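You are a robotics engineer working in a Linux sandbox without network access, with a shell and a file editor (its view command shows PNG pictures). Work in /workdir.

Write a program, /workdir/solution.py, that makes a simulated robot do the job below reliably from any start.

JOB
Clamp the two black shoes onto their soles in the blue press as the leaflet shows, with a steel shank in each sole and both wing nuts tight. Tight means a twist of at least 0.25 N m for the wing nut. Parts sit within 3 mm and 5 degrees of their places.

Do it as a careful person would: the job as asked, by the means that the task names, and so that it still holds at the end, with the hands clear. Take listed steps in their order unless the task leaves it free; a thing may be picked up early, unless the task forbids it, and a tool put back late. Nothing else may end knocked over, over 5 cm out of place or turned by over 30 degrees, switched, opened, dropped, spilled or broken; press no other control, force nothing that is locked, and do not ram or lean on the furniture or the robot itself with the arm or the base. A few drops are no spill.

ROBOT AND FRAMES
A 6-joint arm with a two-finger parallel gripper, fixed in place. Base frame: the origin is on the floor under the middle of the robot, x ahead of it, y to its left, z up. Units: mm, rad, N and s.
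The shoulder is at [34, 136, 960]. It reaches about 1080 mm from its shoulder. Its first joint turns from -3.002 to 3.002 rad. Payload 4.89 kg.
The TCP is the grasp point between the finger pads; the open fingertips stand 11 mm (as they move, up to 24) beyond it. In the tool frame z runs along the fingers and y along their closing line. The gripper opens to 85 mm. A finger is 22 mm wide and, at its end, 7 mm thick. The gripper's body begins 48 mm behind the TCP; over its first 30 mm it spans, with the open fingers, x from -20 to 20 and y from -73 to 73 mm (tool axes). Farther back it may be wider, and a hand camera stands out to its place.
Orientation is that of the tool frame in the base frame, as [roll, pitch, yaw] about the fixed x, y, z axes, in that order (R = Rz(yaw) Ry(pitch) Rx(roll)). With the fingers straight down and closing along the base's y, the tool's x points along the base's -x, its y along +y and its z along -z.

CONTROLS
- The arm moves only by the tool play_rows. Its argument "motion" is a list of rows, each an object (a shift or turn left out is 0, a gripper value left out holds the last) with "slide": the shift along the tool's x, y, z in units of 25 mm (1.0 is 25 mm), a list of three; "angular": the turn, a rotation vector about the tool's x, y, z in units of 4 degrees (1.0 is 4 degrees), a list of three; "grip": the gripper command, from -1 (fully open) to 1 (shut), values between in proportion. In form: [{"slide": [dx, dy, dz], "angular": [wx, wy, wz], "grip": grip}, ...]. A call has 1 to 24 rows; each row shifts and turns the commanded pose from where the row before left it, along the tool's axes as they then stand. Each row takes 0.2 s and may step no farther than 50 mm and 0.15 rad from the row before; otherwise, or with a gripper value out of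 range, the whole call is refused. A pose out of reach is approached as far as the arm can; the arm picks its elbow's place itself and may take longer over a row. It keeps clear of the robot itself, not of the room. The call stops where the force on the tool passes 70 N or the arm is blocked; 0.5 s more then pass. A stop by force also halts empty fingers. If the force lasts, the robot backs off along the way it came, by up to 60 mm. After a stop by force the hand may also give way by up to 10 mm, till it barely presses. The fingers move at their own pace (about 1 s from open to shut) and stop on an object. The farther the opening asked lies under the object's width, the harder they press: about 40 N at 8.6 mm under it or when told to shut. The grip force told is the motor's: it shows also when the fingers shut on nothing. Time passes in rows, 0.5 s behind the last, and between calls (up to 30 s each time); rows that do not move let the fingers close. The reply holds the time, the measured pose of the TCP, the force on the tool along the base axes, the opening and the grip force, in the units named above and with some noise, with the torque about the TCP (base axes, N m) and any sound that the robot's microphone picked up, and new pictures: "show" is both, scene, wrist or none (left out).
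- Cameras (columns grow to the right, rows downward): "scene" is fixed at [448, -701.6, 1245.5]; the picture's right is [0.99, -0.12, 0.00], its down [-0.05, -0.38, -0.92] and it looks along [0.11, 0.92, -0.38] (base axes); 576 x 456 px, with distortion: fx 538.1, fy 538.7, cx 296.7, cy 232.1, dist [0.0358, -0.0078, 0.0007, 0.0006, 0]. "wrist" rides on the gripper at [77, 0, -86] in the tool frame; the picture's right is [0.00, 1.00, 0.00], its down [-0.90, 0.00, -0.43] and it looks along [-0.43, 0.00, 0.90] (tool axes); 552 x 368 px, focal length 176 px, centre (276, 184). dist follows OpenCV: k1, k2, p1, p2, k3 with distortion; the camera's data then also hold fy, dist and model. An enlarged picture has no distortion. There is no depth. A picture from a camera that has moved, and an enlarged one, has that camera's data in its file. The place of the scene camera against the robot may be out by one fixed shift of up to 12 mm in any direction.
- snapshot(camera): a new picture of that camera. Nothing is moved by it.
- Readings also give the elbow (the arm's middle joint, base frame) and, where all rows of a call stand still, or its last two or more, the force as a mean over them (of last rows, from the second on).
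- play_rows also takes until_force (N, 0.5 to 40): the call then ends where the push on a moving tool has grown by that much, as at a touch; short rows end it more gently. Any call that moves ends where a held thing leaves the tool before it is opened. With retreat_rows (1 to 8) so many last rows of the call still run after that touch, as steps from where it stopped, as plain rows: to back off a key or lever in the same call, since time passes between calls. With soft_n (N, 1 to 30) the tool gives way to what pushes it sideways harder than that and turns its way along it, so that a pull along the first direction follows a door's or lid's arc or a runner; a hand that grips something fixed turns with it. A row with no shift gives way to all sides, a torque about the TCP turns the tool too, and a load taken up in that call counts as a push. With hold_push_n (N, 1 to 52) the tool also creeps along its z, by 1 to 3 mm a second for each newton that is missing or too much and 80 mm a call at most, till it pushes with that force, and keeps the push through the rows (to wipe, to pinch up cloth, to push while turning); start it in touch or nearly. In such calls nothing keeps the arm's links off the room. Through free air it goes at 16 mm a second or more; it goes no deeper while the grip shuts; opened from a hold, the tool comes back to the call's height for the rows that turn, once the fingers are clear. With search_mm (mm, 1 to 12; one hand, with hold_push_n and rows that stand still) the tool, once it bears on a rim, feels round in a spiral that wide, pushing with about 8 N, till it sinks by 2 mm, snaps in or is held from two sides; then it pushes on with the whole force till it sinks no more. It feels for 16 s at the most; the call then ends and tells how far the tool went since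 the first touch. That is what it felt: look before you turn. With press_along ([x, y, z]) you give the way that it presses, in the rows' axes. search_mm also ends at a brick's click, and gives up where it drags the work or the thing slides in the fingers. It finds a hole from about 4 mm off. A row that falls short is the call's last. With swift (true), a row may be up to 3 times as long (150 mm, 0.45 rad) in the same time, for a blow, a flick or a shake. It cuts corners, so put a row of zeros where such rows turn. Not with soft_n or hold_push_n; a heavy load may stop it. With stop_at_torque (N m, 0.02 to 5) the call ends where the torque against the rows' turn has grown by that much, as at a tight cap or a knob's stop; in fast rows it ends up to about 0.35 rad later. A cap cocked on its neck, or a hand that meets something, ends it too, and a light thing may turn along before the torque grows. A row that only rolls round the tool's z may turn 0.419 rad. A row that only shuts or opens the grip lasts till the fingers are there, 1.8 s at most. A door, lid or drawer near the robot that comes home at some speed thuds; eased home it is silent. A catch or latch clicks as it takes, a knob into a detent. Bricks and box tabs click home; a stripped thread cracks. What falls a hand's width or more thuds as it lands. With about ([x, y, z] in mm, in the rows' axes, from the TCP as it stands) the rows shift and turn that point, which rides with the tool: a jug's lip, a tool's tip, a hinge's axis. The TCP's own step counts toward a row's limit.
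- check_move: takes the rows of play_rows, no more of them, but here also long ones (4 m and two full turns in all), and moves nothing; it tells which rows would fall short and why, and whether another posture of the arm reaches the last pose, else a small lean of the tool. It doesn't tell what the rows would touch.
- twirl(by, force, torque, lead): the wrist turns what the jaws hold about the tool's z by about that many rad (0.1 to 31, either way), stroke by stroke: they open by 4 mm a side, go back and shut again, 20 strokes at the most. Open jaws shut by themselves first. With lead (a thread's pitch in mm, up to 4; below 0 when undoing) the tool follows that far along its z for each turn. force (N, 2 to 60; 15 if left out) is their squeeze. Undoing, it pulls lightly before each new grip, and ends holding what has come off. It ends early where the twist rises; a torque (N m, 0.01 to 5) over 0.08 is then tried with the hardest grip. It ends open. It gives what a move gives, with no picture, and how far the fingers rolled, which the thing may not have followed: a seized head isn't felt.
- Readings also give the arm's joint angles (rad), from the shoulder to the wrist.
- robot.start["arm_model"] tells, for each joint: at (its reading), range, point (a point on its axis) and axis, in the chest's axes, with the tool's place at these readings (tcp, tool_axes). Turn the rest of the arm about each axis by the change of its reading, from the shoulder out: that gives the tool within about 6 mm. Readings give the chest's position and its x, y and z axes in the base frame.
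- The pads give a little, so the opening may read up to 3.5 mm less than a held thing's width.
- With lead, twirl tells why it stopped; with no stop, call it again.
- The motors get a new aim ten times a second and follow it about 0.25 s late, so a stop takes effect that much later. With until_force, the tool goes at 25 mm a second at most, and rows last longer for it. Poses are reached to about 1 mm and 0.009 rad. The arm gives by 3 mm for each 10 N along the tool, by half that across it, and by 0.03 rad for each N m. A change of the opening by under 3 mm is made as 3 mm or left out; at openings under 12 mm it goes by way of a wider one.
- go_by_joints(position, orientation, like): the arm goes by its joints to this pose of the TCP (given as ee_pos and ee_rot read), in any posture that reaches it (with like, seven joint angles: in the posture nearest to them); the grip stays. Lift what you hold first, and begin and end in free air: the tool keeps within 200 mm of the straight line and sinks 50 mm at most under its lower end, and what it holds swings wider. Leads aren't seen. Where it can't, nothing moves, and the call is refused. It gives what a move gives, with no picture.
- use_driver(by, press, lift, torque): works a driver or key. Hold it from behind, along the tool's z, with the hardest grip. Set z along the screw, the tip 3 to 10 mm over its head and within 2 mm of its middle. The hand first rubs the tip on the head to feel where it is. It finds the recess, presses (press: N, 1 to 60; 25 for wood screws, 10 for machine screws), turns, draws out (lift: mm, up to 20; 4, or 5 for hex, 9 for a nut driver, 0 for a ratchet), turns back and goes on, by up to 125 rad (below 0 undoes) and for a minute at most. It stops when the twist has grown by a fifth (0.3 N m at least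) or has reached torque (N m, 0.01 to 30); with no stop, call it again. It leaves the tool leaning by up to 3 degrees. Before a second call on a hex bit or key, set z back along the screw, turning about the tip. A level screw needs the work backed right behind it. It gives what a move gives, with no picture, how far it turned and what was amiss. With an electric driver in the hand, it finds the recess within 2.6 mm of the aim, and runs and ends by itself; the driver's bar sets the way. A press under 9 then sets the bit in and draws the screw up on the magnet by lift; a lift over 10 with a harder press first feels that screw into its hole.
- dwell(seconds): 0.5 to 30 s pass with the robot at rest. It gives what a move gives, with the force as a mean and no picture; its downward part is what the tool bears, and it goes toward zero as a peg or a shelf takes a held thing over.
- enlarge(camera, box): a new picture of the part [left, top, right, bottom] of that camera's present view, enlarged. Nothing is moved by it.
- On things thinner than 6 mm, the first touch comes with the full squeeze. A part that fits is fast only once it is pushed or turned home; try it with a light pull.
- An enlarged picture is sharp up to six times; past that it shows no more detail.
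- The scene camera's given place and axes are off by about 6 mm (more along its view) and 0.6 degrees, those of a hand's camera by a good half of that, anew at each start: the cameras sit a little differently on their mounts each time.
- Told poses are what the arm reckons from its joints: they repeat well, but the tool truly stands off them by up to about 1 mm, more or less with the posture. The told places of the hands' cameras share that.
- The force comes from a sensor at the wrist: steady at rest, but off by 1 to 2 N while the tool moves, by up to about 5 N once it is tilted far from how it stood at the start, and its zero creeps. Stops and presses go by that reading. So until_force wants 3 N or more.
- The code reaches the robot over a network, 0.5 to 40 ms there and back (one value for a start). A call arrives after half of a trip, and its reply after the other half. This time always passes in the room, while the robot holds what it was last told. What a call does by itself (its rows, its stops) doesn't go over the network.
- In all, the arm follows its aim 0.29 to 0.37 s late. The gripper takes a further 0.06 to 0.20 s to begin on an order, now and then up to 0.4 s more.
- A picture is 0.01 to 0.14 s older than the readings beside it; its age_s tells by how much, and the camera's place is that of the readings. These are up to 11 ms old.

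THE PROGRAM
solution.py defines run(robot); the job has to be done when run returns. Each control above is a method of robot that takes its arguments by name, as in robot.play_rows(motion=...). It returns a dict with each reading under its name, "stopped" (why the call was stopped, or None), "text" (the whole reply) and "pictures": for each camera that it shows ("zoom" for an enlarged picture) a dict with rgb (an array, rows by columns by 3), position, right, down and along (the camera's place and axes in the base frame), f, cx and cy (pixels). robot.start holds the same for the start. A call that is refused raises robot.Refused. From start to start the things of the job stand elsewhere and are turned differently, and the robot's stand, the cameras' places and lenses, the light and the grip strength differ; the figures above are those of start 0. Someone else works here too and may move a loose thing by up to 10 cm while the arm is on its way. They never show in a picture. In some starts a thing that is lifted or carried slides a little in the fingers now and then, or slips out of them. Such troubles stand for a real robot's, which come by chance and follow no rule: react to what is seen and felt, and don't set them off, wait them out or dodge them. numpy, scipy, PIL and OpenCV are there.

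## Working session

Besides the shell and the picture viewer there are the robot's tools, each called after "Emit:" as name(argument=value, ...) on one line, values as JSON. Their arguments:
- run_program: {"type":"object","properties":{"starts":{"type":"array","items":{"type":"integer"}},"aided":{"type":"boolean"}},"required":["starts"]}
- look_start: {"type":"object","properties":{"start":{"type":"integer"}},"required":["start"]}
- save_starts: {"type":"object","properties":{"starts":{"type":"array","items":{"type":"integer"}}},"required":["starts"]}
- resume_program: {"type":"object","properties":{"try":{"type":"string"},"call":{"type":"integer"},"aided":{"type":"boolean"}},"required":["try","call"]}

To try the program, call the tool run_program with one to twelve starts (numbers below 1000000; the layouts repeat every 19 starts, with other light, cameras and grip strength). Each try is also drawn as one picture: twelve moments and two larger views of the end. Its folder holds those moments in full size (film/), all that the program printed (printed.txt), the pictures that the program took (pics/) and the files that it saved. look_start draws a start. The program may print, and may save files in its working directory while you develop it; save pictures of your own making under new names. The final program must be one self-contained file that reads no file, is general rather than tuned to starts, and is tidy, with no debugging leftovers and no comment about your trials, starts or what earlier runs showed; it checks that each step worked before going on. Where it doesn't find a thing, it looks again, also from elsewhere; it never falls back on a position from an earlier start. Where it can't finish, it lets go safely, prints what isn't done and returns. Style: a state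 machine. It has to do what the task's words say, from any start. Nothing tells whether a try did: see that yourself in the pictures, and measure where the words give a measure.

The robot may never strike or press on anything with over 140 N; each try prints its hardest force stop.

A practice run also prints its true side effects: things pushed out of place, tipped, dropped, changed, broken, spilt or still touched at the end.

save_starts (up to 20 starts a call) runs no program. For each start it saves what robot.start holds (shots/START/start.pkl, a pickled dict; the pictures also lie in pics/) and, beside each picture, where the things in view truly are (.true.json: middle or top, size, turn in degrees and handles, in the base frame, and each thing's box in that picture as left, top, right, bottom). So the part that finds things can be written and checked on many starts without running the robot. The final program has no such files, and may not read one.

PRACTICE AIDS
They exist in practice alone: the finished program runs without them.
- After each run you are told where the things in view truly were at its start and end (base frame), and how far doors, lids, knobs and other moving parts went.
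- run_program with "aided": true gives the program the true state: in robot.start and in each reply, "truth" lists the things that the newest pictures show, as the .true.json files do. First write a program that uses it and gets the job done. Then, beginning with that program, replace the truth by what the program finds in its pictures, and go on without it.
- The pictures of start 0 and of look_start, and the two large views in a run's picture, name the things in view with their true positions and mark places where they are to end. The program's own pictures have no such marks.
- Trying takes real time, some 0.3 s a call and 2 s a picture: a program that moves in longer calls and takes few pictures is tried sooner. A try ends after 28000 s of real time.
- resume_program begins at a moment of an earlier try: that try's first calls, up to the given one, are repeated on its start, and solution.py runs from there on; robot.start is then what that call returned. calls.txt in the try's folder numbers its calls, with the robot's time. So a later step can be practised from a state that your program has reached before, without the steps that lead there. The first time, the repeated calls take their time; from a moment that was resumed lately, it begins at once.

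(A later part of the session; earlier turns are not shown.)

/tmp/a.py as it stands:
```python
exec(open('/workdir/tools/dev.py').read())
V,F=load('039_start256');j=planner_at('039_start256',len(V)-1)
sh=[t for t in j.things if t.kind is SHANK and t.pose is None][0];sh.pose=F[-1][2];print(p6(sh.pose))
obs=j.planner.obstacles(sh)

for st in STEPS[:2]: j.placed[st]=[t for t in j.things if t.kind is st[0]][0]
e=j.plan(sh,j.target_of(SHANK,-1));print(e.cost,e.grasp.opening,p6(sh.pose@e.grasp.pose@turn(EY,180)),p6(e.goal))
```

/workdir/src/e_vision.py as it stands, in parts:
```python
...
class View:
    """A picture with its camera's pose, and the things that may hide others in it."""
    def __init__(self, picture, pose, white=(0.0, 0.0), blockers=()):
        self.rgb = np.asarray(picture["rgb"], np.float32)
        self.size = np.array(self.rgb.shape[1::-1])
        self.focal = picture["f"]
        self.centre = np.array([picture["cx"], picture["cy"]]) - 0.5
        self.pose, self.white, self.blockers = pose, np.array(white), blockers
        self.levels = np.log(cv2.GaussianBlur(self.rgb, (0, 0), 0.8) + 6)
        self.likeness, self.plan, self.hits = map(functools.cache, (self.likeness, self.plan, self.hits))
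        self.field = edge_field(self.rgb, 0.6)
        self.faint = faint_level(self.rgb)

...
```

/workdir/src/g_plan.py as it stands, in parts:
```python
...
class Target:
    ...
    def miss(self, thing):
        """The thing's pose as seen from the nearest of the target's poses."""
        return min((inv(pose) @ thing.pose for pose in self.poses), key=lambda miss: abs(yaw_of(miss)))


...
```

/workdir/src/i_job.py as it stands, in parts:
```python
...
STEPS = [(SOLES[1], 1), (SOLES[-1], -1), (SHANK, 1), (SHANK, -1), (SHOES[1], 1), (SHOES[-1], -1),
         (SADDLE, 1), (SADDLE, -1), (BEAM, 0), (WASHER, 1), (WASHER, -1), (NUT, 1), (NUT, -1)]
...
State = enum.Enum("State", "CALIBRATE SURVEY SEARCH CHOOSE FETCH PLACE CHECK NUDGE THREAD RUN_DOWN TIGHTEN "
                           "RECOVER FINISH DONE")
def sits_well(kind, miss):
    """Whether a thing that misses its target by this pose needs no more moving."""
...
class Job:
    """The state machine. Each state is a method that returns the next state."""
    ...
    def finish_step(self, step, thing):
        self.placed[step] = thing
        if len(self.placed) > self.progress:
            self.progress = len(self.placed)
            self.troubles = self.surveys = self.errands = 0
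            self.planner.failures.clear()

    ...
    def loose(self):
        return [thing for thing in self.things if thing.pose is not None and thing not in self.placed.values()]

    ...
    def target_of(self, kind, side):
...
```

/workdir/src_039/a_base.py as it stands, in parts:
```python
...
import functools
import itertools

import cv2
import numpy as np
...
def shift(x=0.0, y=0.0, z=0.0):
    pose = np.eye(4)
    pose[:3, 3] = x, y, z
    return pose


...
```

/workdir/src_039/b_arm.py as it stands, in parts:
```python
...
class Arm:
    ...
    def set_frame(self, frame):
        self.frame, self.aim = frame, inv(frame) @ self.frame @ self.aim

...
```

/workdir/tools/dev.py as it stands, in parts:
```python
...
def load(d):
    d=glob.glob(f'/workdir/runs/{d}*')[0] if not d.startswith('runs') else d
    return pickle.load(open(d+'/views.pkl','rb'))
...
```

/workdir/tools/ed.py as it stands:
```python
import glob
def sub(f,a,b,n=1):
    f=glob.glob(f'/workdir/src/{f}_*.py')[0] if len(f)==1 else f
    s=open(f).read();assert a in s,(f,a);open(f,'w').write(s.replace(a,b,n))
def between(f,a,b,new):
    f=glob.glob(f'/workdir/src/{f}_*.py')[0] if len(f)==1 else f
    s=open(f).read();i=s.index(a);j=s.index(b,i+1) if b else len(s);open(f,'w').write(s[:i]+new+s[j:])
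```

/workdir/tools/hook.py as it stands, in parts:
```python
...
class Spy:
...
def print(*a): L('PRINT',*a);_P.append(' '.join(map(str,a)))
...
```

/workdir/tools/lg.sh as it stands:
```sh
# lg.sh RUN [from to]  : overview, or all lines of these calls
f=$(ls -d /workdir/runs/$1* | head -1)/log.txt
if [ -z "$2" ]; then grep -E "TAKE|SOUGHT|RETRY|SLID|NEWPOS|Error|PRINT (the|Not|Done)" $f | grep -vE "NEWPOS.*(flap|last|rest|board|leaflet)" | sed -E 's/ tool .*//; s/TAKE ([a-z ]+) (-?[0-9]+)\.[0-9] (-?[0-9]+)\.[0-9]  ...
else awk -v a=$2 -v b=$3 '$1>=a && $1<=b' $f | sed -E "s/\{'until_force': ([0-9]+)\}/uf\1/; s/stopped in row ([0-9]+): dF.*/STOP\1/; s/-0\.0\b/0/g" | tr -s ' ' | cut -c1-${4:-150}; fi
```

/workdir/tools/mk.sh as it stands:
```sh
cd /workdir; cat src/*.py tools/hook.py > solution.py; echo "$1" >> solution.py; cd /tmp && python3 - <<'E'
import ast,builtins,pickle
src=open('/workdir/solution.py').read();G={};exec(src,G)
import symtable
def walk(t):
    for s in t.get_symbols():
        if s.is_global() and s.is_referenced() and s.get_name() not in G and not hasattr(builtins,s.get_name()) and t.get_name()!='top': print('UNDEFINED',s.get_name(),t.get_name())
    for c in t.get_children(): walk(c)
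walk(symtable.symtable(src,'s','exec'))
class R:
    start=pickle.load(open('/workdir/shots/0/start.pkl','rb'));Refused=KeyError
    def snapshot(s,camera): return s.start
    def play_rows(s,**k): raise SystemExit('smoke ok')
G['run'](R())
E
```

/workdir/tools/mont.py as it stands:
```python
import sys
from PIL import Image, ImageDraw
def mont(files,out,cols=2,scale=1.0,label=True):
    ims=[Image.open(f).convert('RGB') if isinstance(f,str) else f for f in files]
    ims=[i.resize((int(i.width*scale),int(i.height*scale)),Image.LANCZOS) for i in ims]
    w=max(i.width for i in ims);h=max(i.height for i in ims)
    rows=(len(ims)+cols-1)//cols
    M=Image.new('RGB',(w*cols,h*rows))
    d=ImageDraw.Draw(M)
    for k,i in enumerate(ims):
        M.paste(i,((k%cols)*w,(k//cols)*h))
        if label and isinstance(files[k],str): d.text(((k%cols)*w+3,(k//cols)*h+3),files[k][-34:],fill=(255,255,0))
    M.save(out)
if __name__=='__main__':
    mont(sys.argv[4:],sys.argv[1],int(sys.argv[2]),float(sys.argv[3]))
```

```bash
cd /workdir; export OMP_NUM_THREADS=1; cat > /tmp/e.py <<'E'
exec(open('/workdir/tools/ed.py').read())
sub('a','import itertools\n','import itertools\nimport weakref\n')
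sub('e','''        self.likeness, self.plan, self.hits = map(functools.cache, (self.likeness, self.plan, self.hits))
''','''        self.likeness, self.plan, self.hits = (
            functools.lru_cache(kept)(functools.partial(method, weakref.proxy(self)))
            for method, kept in ((View.likeness, 4), (View.plan, 1), (View.hits, 1)))
''')
E
python3 /tmp/e.py; sed -i '/^NUT.search/d' /tmp/a.py; python3 /tmp/a.py | tr '\n' ';'; echo; bash tools/lg.sh 040_start261 36 70 170 | head -40 | grep -vE "== " | tail -12;  bash tools/lg.sh 040_start261 405 436 170 | grep -vE "== " | tail -9; bash tools/lg.sh 040_start267 410 462 170 | grep -vE "== " | tail -22
```

```text
import rss 88 peak 88 cpu 1;load rss 92 peak 133 cpu 1;press rss 117 peak 188 cpu 2;press rss 115 peak 182 cpu 4;views rss 161 peak 161 cpu 5;(368, 552, 3) float32 float32;beam rss 180 peak 180 cpu 7;shoe rss 191 peak 191 cpu 11;shoe rss 204 peak 204 cpu 13;sole rss 204 peak 219 cpu 17;sole rss 206 peak 206 cpu 21;board rss 206 peak 206 cpu 24;shank rss 212 peak 212 cpu 26;washer rss 232 peak 232 cpu 28;wing nut rss 273 peak 273 cpu 31;saddle rss 242 peak 291 cpu 42;rest rss 243 peak 261 cpu 45;del rss 185 peak 243 cpu 45;gc rss 185 peak 185 cpu 45;
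 41 play uf10 86.9 273.0 56.9 -0.1 -0.1 55.2 w 30.7 ff 0.1 F [ 0.1 -0.1 -0.1] M [0.01, 0.01, 0.01] 
 43 #34 settle wing nut v [8] 87.2 272.8 5.7 0.0 0 77.7 s=0.57 | err [ 0.1 0.1 -0.9] -0.3 tilt 0
 44 play uf6 86.9 272.8 30.4 -0.1 -0.1 55.2 w 30.7 ff 0.0 F [ 0. -0.6 -0.3] M [0.07, -0.01, 0.02] 
 46 #35 settle wing nut v [9] 87.1 272.6 5.9 0.0 0 77.8 s=0.57 | err [-0. 0. -0.6] -0.3 tilt 0
 47 play 87.1 272.8 30.9 0 0.4 55.1 w 18.7 ff 32.1 F [-0. -0.2 0.5] M [-0.09, -0.09, 0] 
 50 #36 held 0.57 0.4 [0.0 0.0 0.0 -0.2 -0.9 -0.1] wing nut v [10] 86.7 272.9 35.6 0 0.0 77.5 s=0.54 | err [ 0.3 -0.4 -0.9] -0.6 tilt 0
 52 play uf7 119.4 460.2 24.3 0 -0.1 67.5 w 18.7 ff 32.8 F [-0.4 0.1 -0. ] M [-0.06, -0.04, 0.02] 
 53 play 119.4 460.2 23.8 0 -0.1 67.5 w 31.2 ff 0.1 F [-0.4 0.3 0.1] M [-0.08, -0.06, 0.02] 
 59 play 100.8 330.5 129.8 0.1 0 0.0 w 85.2 ff 0.0 F [-0.3 0. -0.6] M [0.01, -0.04, 0.01] 
 61 #53 settle wing nut v [12] 119.3 459.4 1.1 0 0 90.1 s=0.63 | err [-0.3 -1.4 0.6] 0.0 tilt 0
 61 TAKE sole 66.8 266.2 0.9 -1.0 -0.6 0.5 tool 24.7 268.7 24.4 -1.2 -24.5 4.0 w 59.6 cpu 58
 64 #55 settle sole v [13] 65.7 265.5 0.6 0.0 0 0.6 s=0.78 | err [-0.3 -0.7 0.3] -0.5 tilt 0
422 play 29.2 -442.6 80.1 46.5 10.8 -169.2 w 36.7 ff 0.1 F [-0.4 -0.1 0.4] M [0.13, 0.0, 0.09] 
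423 play 29.2 -442.6 80.0 46.5 10.8 -169.2 w 48.0 ff 0.0 F [-0.4 -0.1 0.4] M [0.11, -0.01, 0.08] 
424 play 29.2 -442.6 80.0 46.5 10.8 -169.2 w 58.8 ff 0.0 F [-0.4 -0.1 0.4] M [0.13, 0.0, 0.08] 
425 play 29.2 -442.6 80.0 46.5 10.8 -169.2 w 70.1 ff 0.0 F [-0.4 -0.1 0.4] M [0.13, 0.0, 0.09] 
432 play 91.0 -316.8 130.1 -0.1 0 -0.3 w 84.7 ff 0.1 F [-0.5 -0.2 0.2] M [-0.01, -0.08, 0] 
434 #152 polish saddle v [100] 43.8 -446.6 36.1 -1.8 -1.8 8.2 s=0.25 | err [-5.6 12. -0.9] -9.9 tilt 0
434 #153 settle saddle v [100] 43.3 -446.4 38.4 0 0 8.6 s=0.24 | err [-6.1 12.1 1.4] -9.4 tilt 0
434 RETRY the saddle is not where it should be
434 PRINT CHECK: the saddle is not where it should be
421 play 67.2 -457.0 80.1 46.1 -10.4 179.9 w 59.0 ff 0.0 F [-1.4 1. 1.9] M [0.02, -0.15, 0.19] 
422 play 67.2 -457.0 80.1 46.1 -10.4 179.9 w 69.8 ff 0.1 F [-1.4 1. 1.8] M [0.08, -0.14, 0.17] 
429 play 52.1 -339.8 130.8 0.1 -0.1 0 w 85.3 ff 0.0 F [-0.1 0.3 0.3] M [-0.01, -0.01, 0.0] 
431 #153 settle saddle v [97] 36.2 -468.7 36.6 0.0 0.0 9.5 s=0.68 | err [ 0.2 -1.8 -0.3] 0.5 tilt 0
431 TAKE saddle 36.2 -468.7 36.6 0.0 0.0 9.5 tool 50.0 -466.4 77.0 0.0 0.0 9.5 w 23.8 cpu 115
434 #155 settle saddle v [98] 36.5 -469.3 36.3 0 0 9.3 s=0.77 | err [ 0.5 -2.4 -0.6] 0.4 tilt 0
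437 #157 settle saddle v [99] 34.2 -467.5 44.9 2.7 6.6 9.8 s=0.85 | err [-1.8 -0.6 8. ] 0.8 tilt 0
437 RETRY the saddle lies otherwise than expected
437 PRINT FETCH: the saddle lies otherwise than expected
444 #159 settle saddle v [101] 36.2 -468.3 36.7 0 0.0 9.3 s=0.63 | err [ 0.2 -1.3 -0.2] 0.3 tilt 0
444 TAKE saddle 36.2 -468.3 36.7 0 0.0 9.3 tool 50.1 -466.0 77.1 0.0 0 -170.7 w 23.8 cpu 116
447 #161 settle saddle v [102] 36.3 -469.0 36.2 0 0 9.4 s=0.74 | err [ 0.3 -2. -0.7] 0.4 tilt 0
451 #163 settle saddle v [103] 35.9 -467.8 36.9 0.4 -0.6 9.4 s=0.75 | err [-0.1 -0.8 -0. ] 0.4 tilt 0
452 play 50.1 -465.8 147.3 -0.2 -0.1 -170.7 w 36.0 ff 0.0 F [-0.1 1. 0.6] M [-0.16, -0.04, -0.01] 
453 play uf10 49.9 -466.0 102.2 -0.4 0.4 -170.7 w 36.0 ff 0.1 F [0.4 1.1 0.2] M [-0.17, 0.04, -0.01] 
455 #164 settle saddle v [104] 36.1 -468.0 36.8 0.0 0 9.4 s=0.69 | err [ 0.1 -1. -0.1] 0.5 tilt 0
456 play uf6 49.8 -465.8 76.5 0.2 0 -170.7 w 36.0 ff 0.0 F [0.4 0.6 1.5] M [-0.1, 0.07, 0.01] 
458 #165 settle saddle v [105] 36.2 -468.0 36.6 0.0 0 9.5 s=0.70 | err [ 0.2 -1.1 -0.3] 0.5 tilt 0
459 play 49.9 -465.9 76.8 0.3 0 -170.7 w 24.1 ff 29.7 F [0.5 0.8 1.6] M [-0.15, 0.09, 0.01] 
460 play 50.0 -465.8 106.6 0.3 0 -170.7 w 0.0 ff 16.9 F [-0.4 0.8 -0.1] M [-0.11, -0.06, 0.0] stopped in row 4: the held thing left the tool; the commanded pose is now th
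461 RETRY the saddle has slipped out of the fingers
461 PRINT FETCH: the saddle has slipped out of the fingers
```

```bash
cd /workdir; export OMP_NUM_THREADS=1; cat > tools/rs.py <<'E'
# rs.py RUN:VIEW ... : prints the hook line that restores the job at those views, and the calls to resume from
exec(open('/workdir/tools/dev.py').read())
S=[]
for a in sys.argv[1:]:
    run,i=a.split(':');i=int(i);V,F=load(run);v=dict(V[i]);v.pop('png')
    L=[l.split() for l in open(f'runs/{run}/calls.txt')];e=[l for l in L if l[3]=='enlarge'][i+4]
    print(run,int(e[0])-1,file=sys.stderr)
    v['start']=pickle.load(open(f'shots/{int(run.split("start")[1])%19}/start.pkl','rb'))
    v['start']['pictures']['wrist']['f']=json.load(open(sorted(glob.glob(f'runs/{run}/pics/*wrist.json'))[0]))['f'];S.append(v)
pickle.dump(S,open('/workdir/resume.pkl','wb'))
print('''
_ji=Job.__init__
def _jinit(j,r):
    v=min(pickle.load(open('/workdir/resume.pkl','rb')),key=lambda v:np.linalg.norm((v['frame']@v['tool'])[:3,3]-r.start['ee_pos']))
    r.start={**v['start'],**r.start,'pictures':v['start']['pictures']};_ji(j,r);w=j.worker
    j.arm.set_frame(v['frame']);w.mount,w.white,j.calibrated=v['mount'],v['white'],True
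    for t,p in zip(j.things,v['things']):
        t.pose=p
        if p is None: t.hint=shift(*v['tool'][:2,3]+[20,70],160)
    for st in STEPS:
        sp=[t for t in j.loose() if t.kind is st[0] and sits_well(t.kind,j.target_of(*st).miss(t))]
        if not sp: break
        j.finish_step(st,sp[0])
Job.__init__=_jinit;Job.calibrate=lambda j:State.SEARCH
_si=Spy.__init__
def _sinit(s,r):
    global _rng;_rng=np.random.default_rng(int(r.start['t']*10));s.r=r;s.start=r.start;s.Refused=r.Refused
Spy.__init__=_sinit
''')
E
python3 tools/rs.py 039_start252:141 039_start255:240 039_start258:125 034_start245:195 > /tmp/rs.txt; bash tools/mk.sh "$(cat /tmp/rs.txt)
LATE.update({'washer':.5,'wing nut':.7});MOST.update({'washer':1,'wing nut':2})" 2>&1 | tail -1
```

```text
smoke ok039_start252 620
039_start255 958
039_start258 538
034_start245 794
```

```bash
cd /workdir; ls; cat tools/mk.sh; cat tools/rs.py; wc -l src/*.py
```

```text
cases
foot.npy
pics
resume.pkl
runs
shoe.npy
shoeviews.pkl
shots
solution.py
src
src_026
src_027
src_030
src_031
src_033
src_039
start0
survey.pkl
tools
v
views.pkl
cd /workdir; cat src/*.py tools/hook.py > solution.py; echo "$1" >> solution.py; cd /tmp && python3 - <<'E'
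import ast,builtins,pickle
src=open('/workdir/solution.py').read();G={};exec(src,G)
import symtable
def walk(t):
    for s in t.get_symbols():
        if s.is_global() and s.is_referenced() and s.get_name() not in G and not hasattr(builtins,s.get_name()) and t.get_name()!='top': print('UNDEFINED',s.get_name(),t.get_name())
    for c in t.get_children(): walk(c)
walk(symtable.symtable(src,'s','exec'))
class R:
    start=pickle.load(open('/workdir/shots/0/start.pkl','rb'));Refused=KeyError
    def snapshot(s,camera): return s.start
    def play_rows(s,**k): raise SystemExit('smoke ok')
G['run'](R())
E
# rs.py RUN:VIEW ... : prints the hook line that restores the job at those views, and the calls to resume from
exec(open('/workdir/tools/dev.py').read())
S=[]
for a in sys.argv[1:]:
    run,i=a.split(':');i=int(i);V,F=load(run);v=dict(V[i]);v.pop('png')
    L=[l.split() for l in open(f'runs/{run}/calls.txt')];e=[l for l in L if l[3]=='enlarge'][i+4]
    print(run,int(e[0])-1,file=sys.stderr)
    v['start']=pickle.load(open(f'shots/{int(run.split("start")[1])%19}/start.pkl','rb'))
    v['start']['pictures']['wrist']['f']=json.load(open(sorted(glob.glob(f'runs/{run}/pics/*wrist.json'))[0]))['f'];S.append(v)
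pickle.dump(S,open('/workdir/resume.pkl','wb'))
print('''
_ji=Job.__init__
def _jinit(j,r):
    v=min(pickle.load(open('/workdir/resume.pkl','rb')),key=lambda v:np.linalg.norm((v['frame']@v['tool'])[:3,3]-r.start['ee_pos']))
    r.start={**v['start'],**r.start,'pictures':v['start']['pictures']};_ji(j,r);w=j.worker
    j.arm.set_frame(v['frame']);w.mount,w.white,j.calibrated=v['mount'],v['white'],True
    for t,p in zip(j.things,v['things']):
        t.pose=p
        if p is None: t.hint=shift(*v['tool'][:2,3]+[20,70],160)
    for st in STEPS:
        sp=[t for t in j.loose() if t.kind is st[0] and sits_well(t.kind,j.target_of(*st).miss(t))]
        if not sp: break
        j.finish_step(st,sp[0])
Job.__init__=_jinit;Job.calibrate=lambda j:State.SEARCH
_si=Spy.__init__
def _sinit(s,r):
    global _rng;_rng=np.random.default_rng(int(r.start['t']*10));s.r=r;s.start=r.start;s.Refused=r.Refused
Spy.__init__=_sinit
''')
   116 src/a_base.py
   169 src/b_arm.py
   156 src/c_shapes.py
   192 src/d_parts.py
   313 src/e_vision.py
   163 src/f_bench.py
   293 src/g_plan.py
   436 src/h_worker.py
   280 src/i_job.py
  2118 total
```

Emit:
resume_program(try="039_start252", call=620, aided=true)

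```text
start 252: the program ran to its end; ended at 3452 s after 1037 calls; force stops 0; side effects: wing nut l is still touched; picture: runs/041_start252/film.png
truly, at the start (base frame, mm): left gum cup sole middle [341.0, 758.0, 746.0], turned 45.0 degrees; left black shoe without sole middle [266.0, 833.0, 777.0], turned 45.0 degrees; press saddle middle [231.0, 950.0, 758.0], turned 5.0 degrees; steel shank middle [130.0, 736.0, 759.0], turned -45.0 degrees; press washer middle [190.0, 677.0, 759.0], turned -45.0 degrees; right gum cup sole middle [705.0, 394.0, 746.0], turned 45.0 degrees; right black shoe without sole middle [796.0, 331.0, 777.0], turned 46.0 degrees; press saddle middle [855.0, 223.0, 752.0], turned 34.0 degrees; steel shank middle [594.0, 243.0, 759.0], turned -44.0 degrees; press washer middle [654.0, 184.0, 759.0], turned -44.0 degrees; press beam middle [345.0, 642.0, 749.0], turned 46.0 degrees; wing nut middle [97.0, 885.0, 751.0], turned -152.0 degrees; wing nut middle [651.0, 454.0, 751.0], turned 98.0 degrees; right hardware board middle [641.0, 197.0, 752.0], turned -44.0 degrees
truly, at the end (base frame, mm): left gum cup sole middle [443.0, 564.0, 768.0], turned 44.0 degrees; left black shoe without sole middle [443.0, 563.0, 806.0], turned 44.0 degrees; press saddle middle [441.0, 563.0, 828.0], turned 45.0 degrees; press washer middle [381.0, 598.0, 879.0], turned 12.0 degrees; right gum cup sole middle [512.0, 496.0, 768.0], turned 45.0 degrees; right black shoe without sole middle [511.0, 496.0, 806.0], turned 45.0 degrees; press saddle middle [511.0, 494.0, 828.0], turned 45.0 degrees; press washer middle [546.0, 434.0, 879.0], turned -14.0 degrees; press beam middle [463.0, 516.0, 868.0], turned -45.0 degrees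; wing nut middle [588.0, 617.0, 1030.0], turned -137.0 degrees; wing nut middle [381.0, 599.0, 891.0], turned 144.0 degrees; leaflet middle [638.0, 691.0, 873.0], turned -45.0 degrees
truly, parts that move: heel end flap of the upper turns from 110 (shut) to 0 (open) degrees: -0 at the start, -0 to -0 on the way, -0 at the end; far heel flap of the upper turns from 110 (shut) to 0 (open) degrees: -0 at the start, -0 to -0 on the way, -0 at the end
21 Not done: the right wing nut is not in place; the left wing nut is not tight; the right wing nut is
```

```bash
cd /workdir; cat src/a_base.py src/b_arm.py
```

```text
"""Clamps a pair of shoes onto their soles in the sole press.

Lengths are in mm and poses are 4 x 4 matrices. Once the press is found, all poses are
given in the bench frame: its origin lies on the bench top under the middle of the press,
x runs from the heels to the toes, y to the left and z up.
"""
import collections
import contextlib
import copy
import enum
import functools
import itertools
import weakref

import cv2
import numpy as np
from scipy.spatial import ConvexHull
from scipy.spatial.transform import Rotation

EX, EY, EZ = np.eye(3)


class Retry(Exception):
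    """A step did not work, and the state of the job has to be looked at again."""


class Dropped(Retry):
    """A thing has fallen, and may have moved others."""


# ---------------------------------------------------------------- poses

def shift(x=0.0, y=0.0, z=0.0):
    pose = np.eye(4)
    pose[:3, 3] = x, y, z
    return pose


def spin(rotvec):
    pose = np.eye(4)
    pose[:3, :3] = cv2.Rodrigues(np.array(rotvec, float))[0]
    return pose


def turn(axis, degrees):
    return spin(np.radians(degrees) * np.asarray(axis))


def flat(x, y, z=0.0, yaw=0.0):
    return shift(x, y, z) @ turn(EZ, yaw)


def inv(pose):
    back = np.eye(4)
    back[:3, :3] = pose[:3, :3].T
    back[:3, 3] = -pose[:3, 3] @ pose[:3, :3]
    return back


def apply(pose, points):
    return np.asarray(points, float) @ pose[:3, :3].T + pose[:3, 3]


def rotvec_of(matrix):
    return Rotation.from_matrix(matrix[:3, :3]).as_rotvec()


def nudged(pose, delta):
    """The pose shifted by delta[:3] and turned about its own origin by delta[3:]."""
    moved = spin(delta[3:]) @ pose
    moved[:3, 3] = pose[:3, 3] + delta[:3]
    return moved


def difference(start, goal):
    """The delta for which nudged(start, delta) is the goal."""
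    return np.r_[goal[:3, 3] - start[:3, 3], rotvec_of(goal[:3, :3] @ start[:3, :3].T)]


def apart(a, b):
    """Distance in mm and angle in degrees between two poses."""
    delta = difference(a, b)
    return np.linalg.norm(delta[:3]), np.degrees(np.linalg.norm(delta[3:]))


def yaw_of(pose):
    return np.degrees(np.arctan2(pose[1, 0], pose[0, 0]))


def tilt_of(pose):
    return np.degrees(np.arccos(np.clip(pose[2, 2], -1, 1)))


def heading_of(tool):
    """The yaw of a hand with its fingers down, as hand() takes it."""
    return np.degrees(np.arctan2(-tool[0, 1], tool[1, 1]))


def wrap(degrees, period=360.0):
    return (degrees + period / 2) % period - period / 2


def unit(vectors):
    vectors = np.asarray(vectors, float)
    return vectors / np.maximum(np.linalg.norm(vectors, axis=-1, keepdims=True), 1e-9)


def pointing(start, end):
    """A pose at the start whose z points to the end."""
    return shift(*start) @ turn(unit(unit(end - start) + EZ), 180)


def hand(x, y, z, yaw=0.0, pitch=0.0, roll=0.0):
    """A tool pose with the fingers down. At yaw 0 they close along y and the camera is on
    the -x side; pitch leans the hand toward its camera, and roll toward its -y finger."""
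    return flat(x, y, z, yaw) @ turn(EX, roll) @ turn(EY, 180 - pitch)


# ---------------------------------------------------------------- the arm

FULL_OPENING = 85.0


def fingertip(opening):
    """How far the fingertips stand beyond the TCP at this opening."""
    return np.sqrt(57.5 ** 2 - (opening / 2 - 5.6) ** 2) - 33.0


class Kinematics:
    """The arm's chain, from robot.start["arm_model"], in the base frame."""

    SPARE = np.array([0.1, 0.1, 0.25, 0.1, 0.1, 0.1])

    def __init__(self, start):
        model = start["arm_model"]
        chest = shift(*start["chest position"])
        chest[:3, :3] = np.array(start["chest axes"]).T
        self.zero = np.array(model["at"])
        self.limits = np.array(model["range"])
        self.joints = np.flatnonzero(self.limits[:, 1] > self.limits[:, 0])
        self.points = apply(chest, model["point"])
        self.axes = unit(np.array(model["axis"]) @ chest[:3, :3].T)
        tool = shift(*model["tcp"])
        tool[:3, :3] = Rotation.from_matrix(np.array(model["tool_axes"]).T).as_matrix()
        self.tool = chest @ tool

    def forward(self, angles):
        """The tool's pose, and a point on each joint's axis with that axis."""
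        chain, points, axes = np.eye(4), [], []
        for j in self.joints:
            points.append(apply(chain, self.points[j]))
            axes.append(chain[:3, :3] @ self.axes[j])
            link = spin(self.axes[j] * (angles[j] - self.zero[j]))
            link[:3, 3] = self.points[j] - link[:3, :3] @ self.points[j]
            chain = chain @ link
        return chain @ self.tool, np.array(points), np.array(axes)

    def solve(self, goal):
        """Joint angles that reach the goal with room to spare, the elbow up, or None."""
        angles = self.zero.copy()
        there, here = (pose[:3, 3] - self.points[0] for pose in (goal, self.tool))
        angles[0] += np.arctan2(np.cross(here, there)[2], here[:2] @ there[:2])
        angles[-1] += np.radians(yaw_of(inv(self.forward(angles)[0]) @ goal))
        for _ in range(14):
            tool, points, axes = self.forward(angles)
            error = difference(tool, goal) * [1, 1, 1, 300, 300, 300]
            if np.linalg.norm(error) < 1:
                angles[-1] = wrap(angles[-1], 2 * np.pi)
                low, high = self.limits[self.joints].T
                moving = angles[self.joints]
                inside = np.all((moving > low + self.SPARE) & (moving < high - self.SPARE))
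                wrist_bent = np.linalg.norm(np.cross(axes[3], axes[5])) > 0.45
                return angles if inside and wrist_bent else None
            jacobian = np.c_[np.cross(axes, tool[:3, 3] - points), 300 * axes].T
            step = np.linalg.solve(jacobian.T @ jacobian + 25 * np.eye(6), jacobian.T @ error)
            angles[self.joints] += step * min(1.0, 0.5 / np.abs(step).max())
        return None


class Arm:
    """Moves the tool to poses in the bench frame and keeps the newest readings.

    Rows add to the arm's aim, about which the measured pose scatters, so the aim is
    followed with a Kalman filter."""

    SCATTER = np.diag(np.r_[[0.35] * 3, [0.003] * 3] ** 2)

    def __init__(self, robot):
        self.robot = robot
        self.kinematics = Kinematics(robot.start)
        self.frame = np.eye(4)
        self.reading = robot.start
        self.aim, self.doubt = self.pose, self.SCATTER

    @property
    def pose(self):
        told = shift(*self.reading["ee_pos"])
        told[:3, :3] = Rotation.from_euler("xyz", self.reading["ee_rot"]).as_matrix()
        return inv(self.frame) @ told

    @property
    def angles(self):
        return np.array(self.reading["joint angles"])

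    @property
    def opening(self):
        return self.reading["width"]

    @property
    def force(self):
        told = self.reading.get("mean force", self.reading["contact_force"])
        return np.array(told) @ self.frame[:3, :3]

    @property
    def torque(self):
        return np.array(self.reading["torque"]) @ self.frame[:3, :3]

    def reach(self, pose):
        """The last joint's angle and the hand's and wrist's bodies at a pose, or None if it is out of reach."""
        angles = self.kinematics.solve(self.frame @ pose)
        if angles is None:
            return None
        elbow, first, second = apply(inv(self.frame), self.kinematics.forward(angles)[1][2:5])
        third = apply(pose, EZ * apply(inv(pose), second))
        links = [pointing(first, elbow), pointing(first, second), pointing(second, third)]
        return angles[-1], [(PALM, pose), *((LINK, link) for link in links)]

    def set_frame(self, frame):
        self.frame, self.aim = frame, inv(frame) @ self.frame @ self.aim

    def play(self, rows, aim, **options):
        """Plays rows that lead to the aim. Returns why the arm stopped early, or None."""
        self.reading = self.robot.play_rows(motion=rows, **options)
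        stopped = self.reading["stopped"]
        distance, angle = apart(aim, self.pose)
        if stopped or "hold_push_n" in options or distance > 8 or angle > 2:
            self.aim, self.doubt = self.pose, 9 * self.SCATTER
            return stopped or (None if "hold_push_n" in options else "fell short")
        lever = np.eye(6)
        lever[:3, 3:] = np.cross(aim[:3, 3] - self.aim[:3, 3], np.eye(3))
        doubt = lever @ self.doubt @ lever.T + 0.02 * self.SCATTER
        if max(apart(aim, self.aim)) > 2:
            gain = doubt @ np.linalg.inv(doubt + self.SCATTER)
            aim, doubt = nudged(aim, gain @ difference(aim, self.pose)), doubt - gain @ doubt
        self.aim, self.doubt = aim, doubt + self.SCATTER * (distance > 1.8)
        return None

    def move(self, *poses, step=45.0, turn_step=0.14, opening=None, **options):
        """Straight moves through the poses. Returns why the arm stopped early, or None."""
        stations = list(subdivide(self.aim, poses, step, turn_step))
        for first in range(0, len(stations), 24):
            batch = stations[first:first + 24]
            rows = rows_through(self.aim, batch)
            if opening is not None:
                rows[0]["grip"] = grip_value(opening)
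            stopped = self.play(rows, batch[-1], **options)
            if stopped:
                return stopped
        return None

    def grip(self, opening):
        self.play([{"grip": grip_value(opening)}, {}, {}], self.aim)

    def rest(self):
        self.play([{}, {}, {}], self.aim)


def rows_through(here, poses):
    steps = [inv(a) @ b for a, b in zip([here, *poses], poses)]
    return [{"slide": np.round(step[:3, 3] / 25, 6).tolist(),
             "angular": np.round(np.degrees(rotvec_of(step)) / 4, 6).tolist()} for step in steps]


def grip_value(opening):
    return float(np.clip(1 - 2 * opening / FULL_OPENING, -1, 1))


def subdivide(here, poses, step, turn_step):
    for goal in poses:
        delta = difference(here, goal)
        count = int(max(1, np.ceil(np.linalg.norm(delta[:3]) / step),
                        np.ceil(np.linalg.norm(delta[3:]) / min(turn_step, 0.5))))
        for k in range(1, count + 1):
            yield nudged(here, delta * k / count)
        here = goal
```

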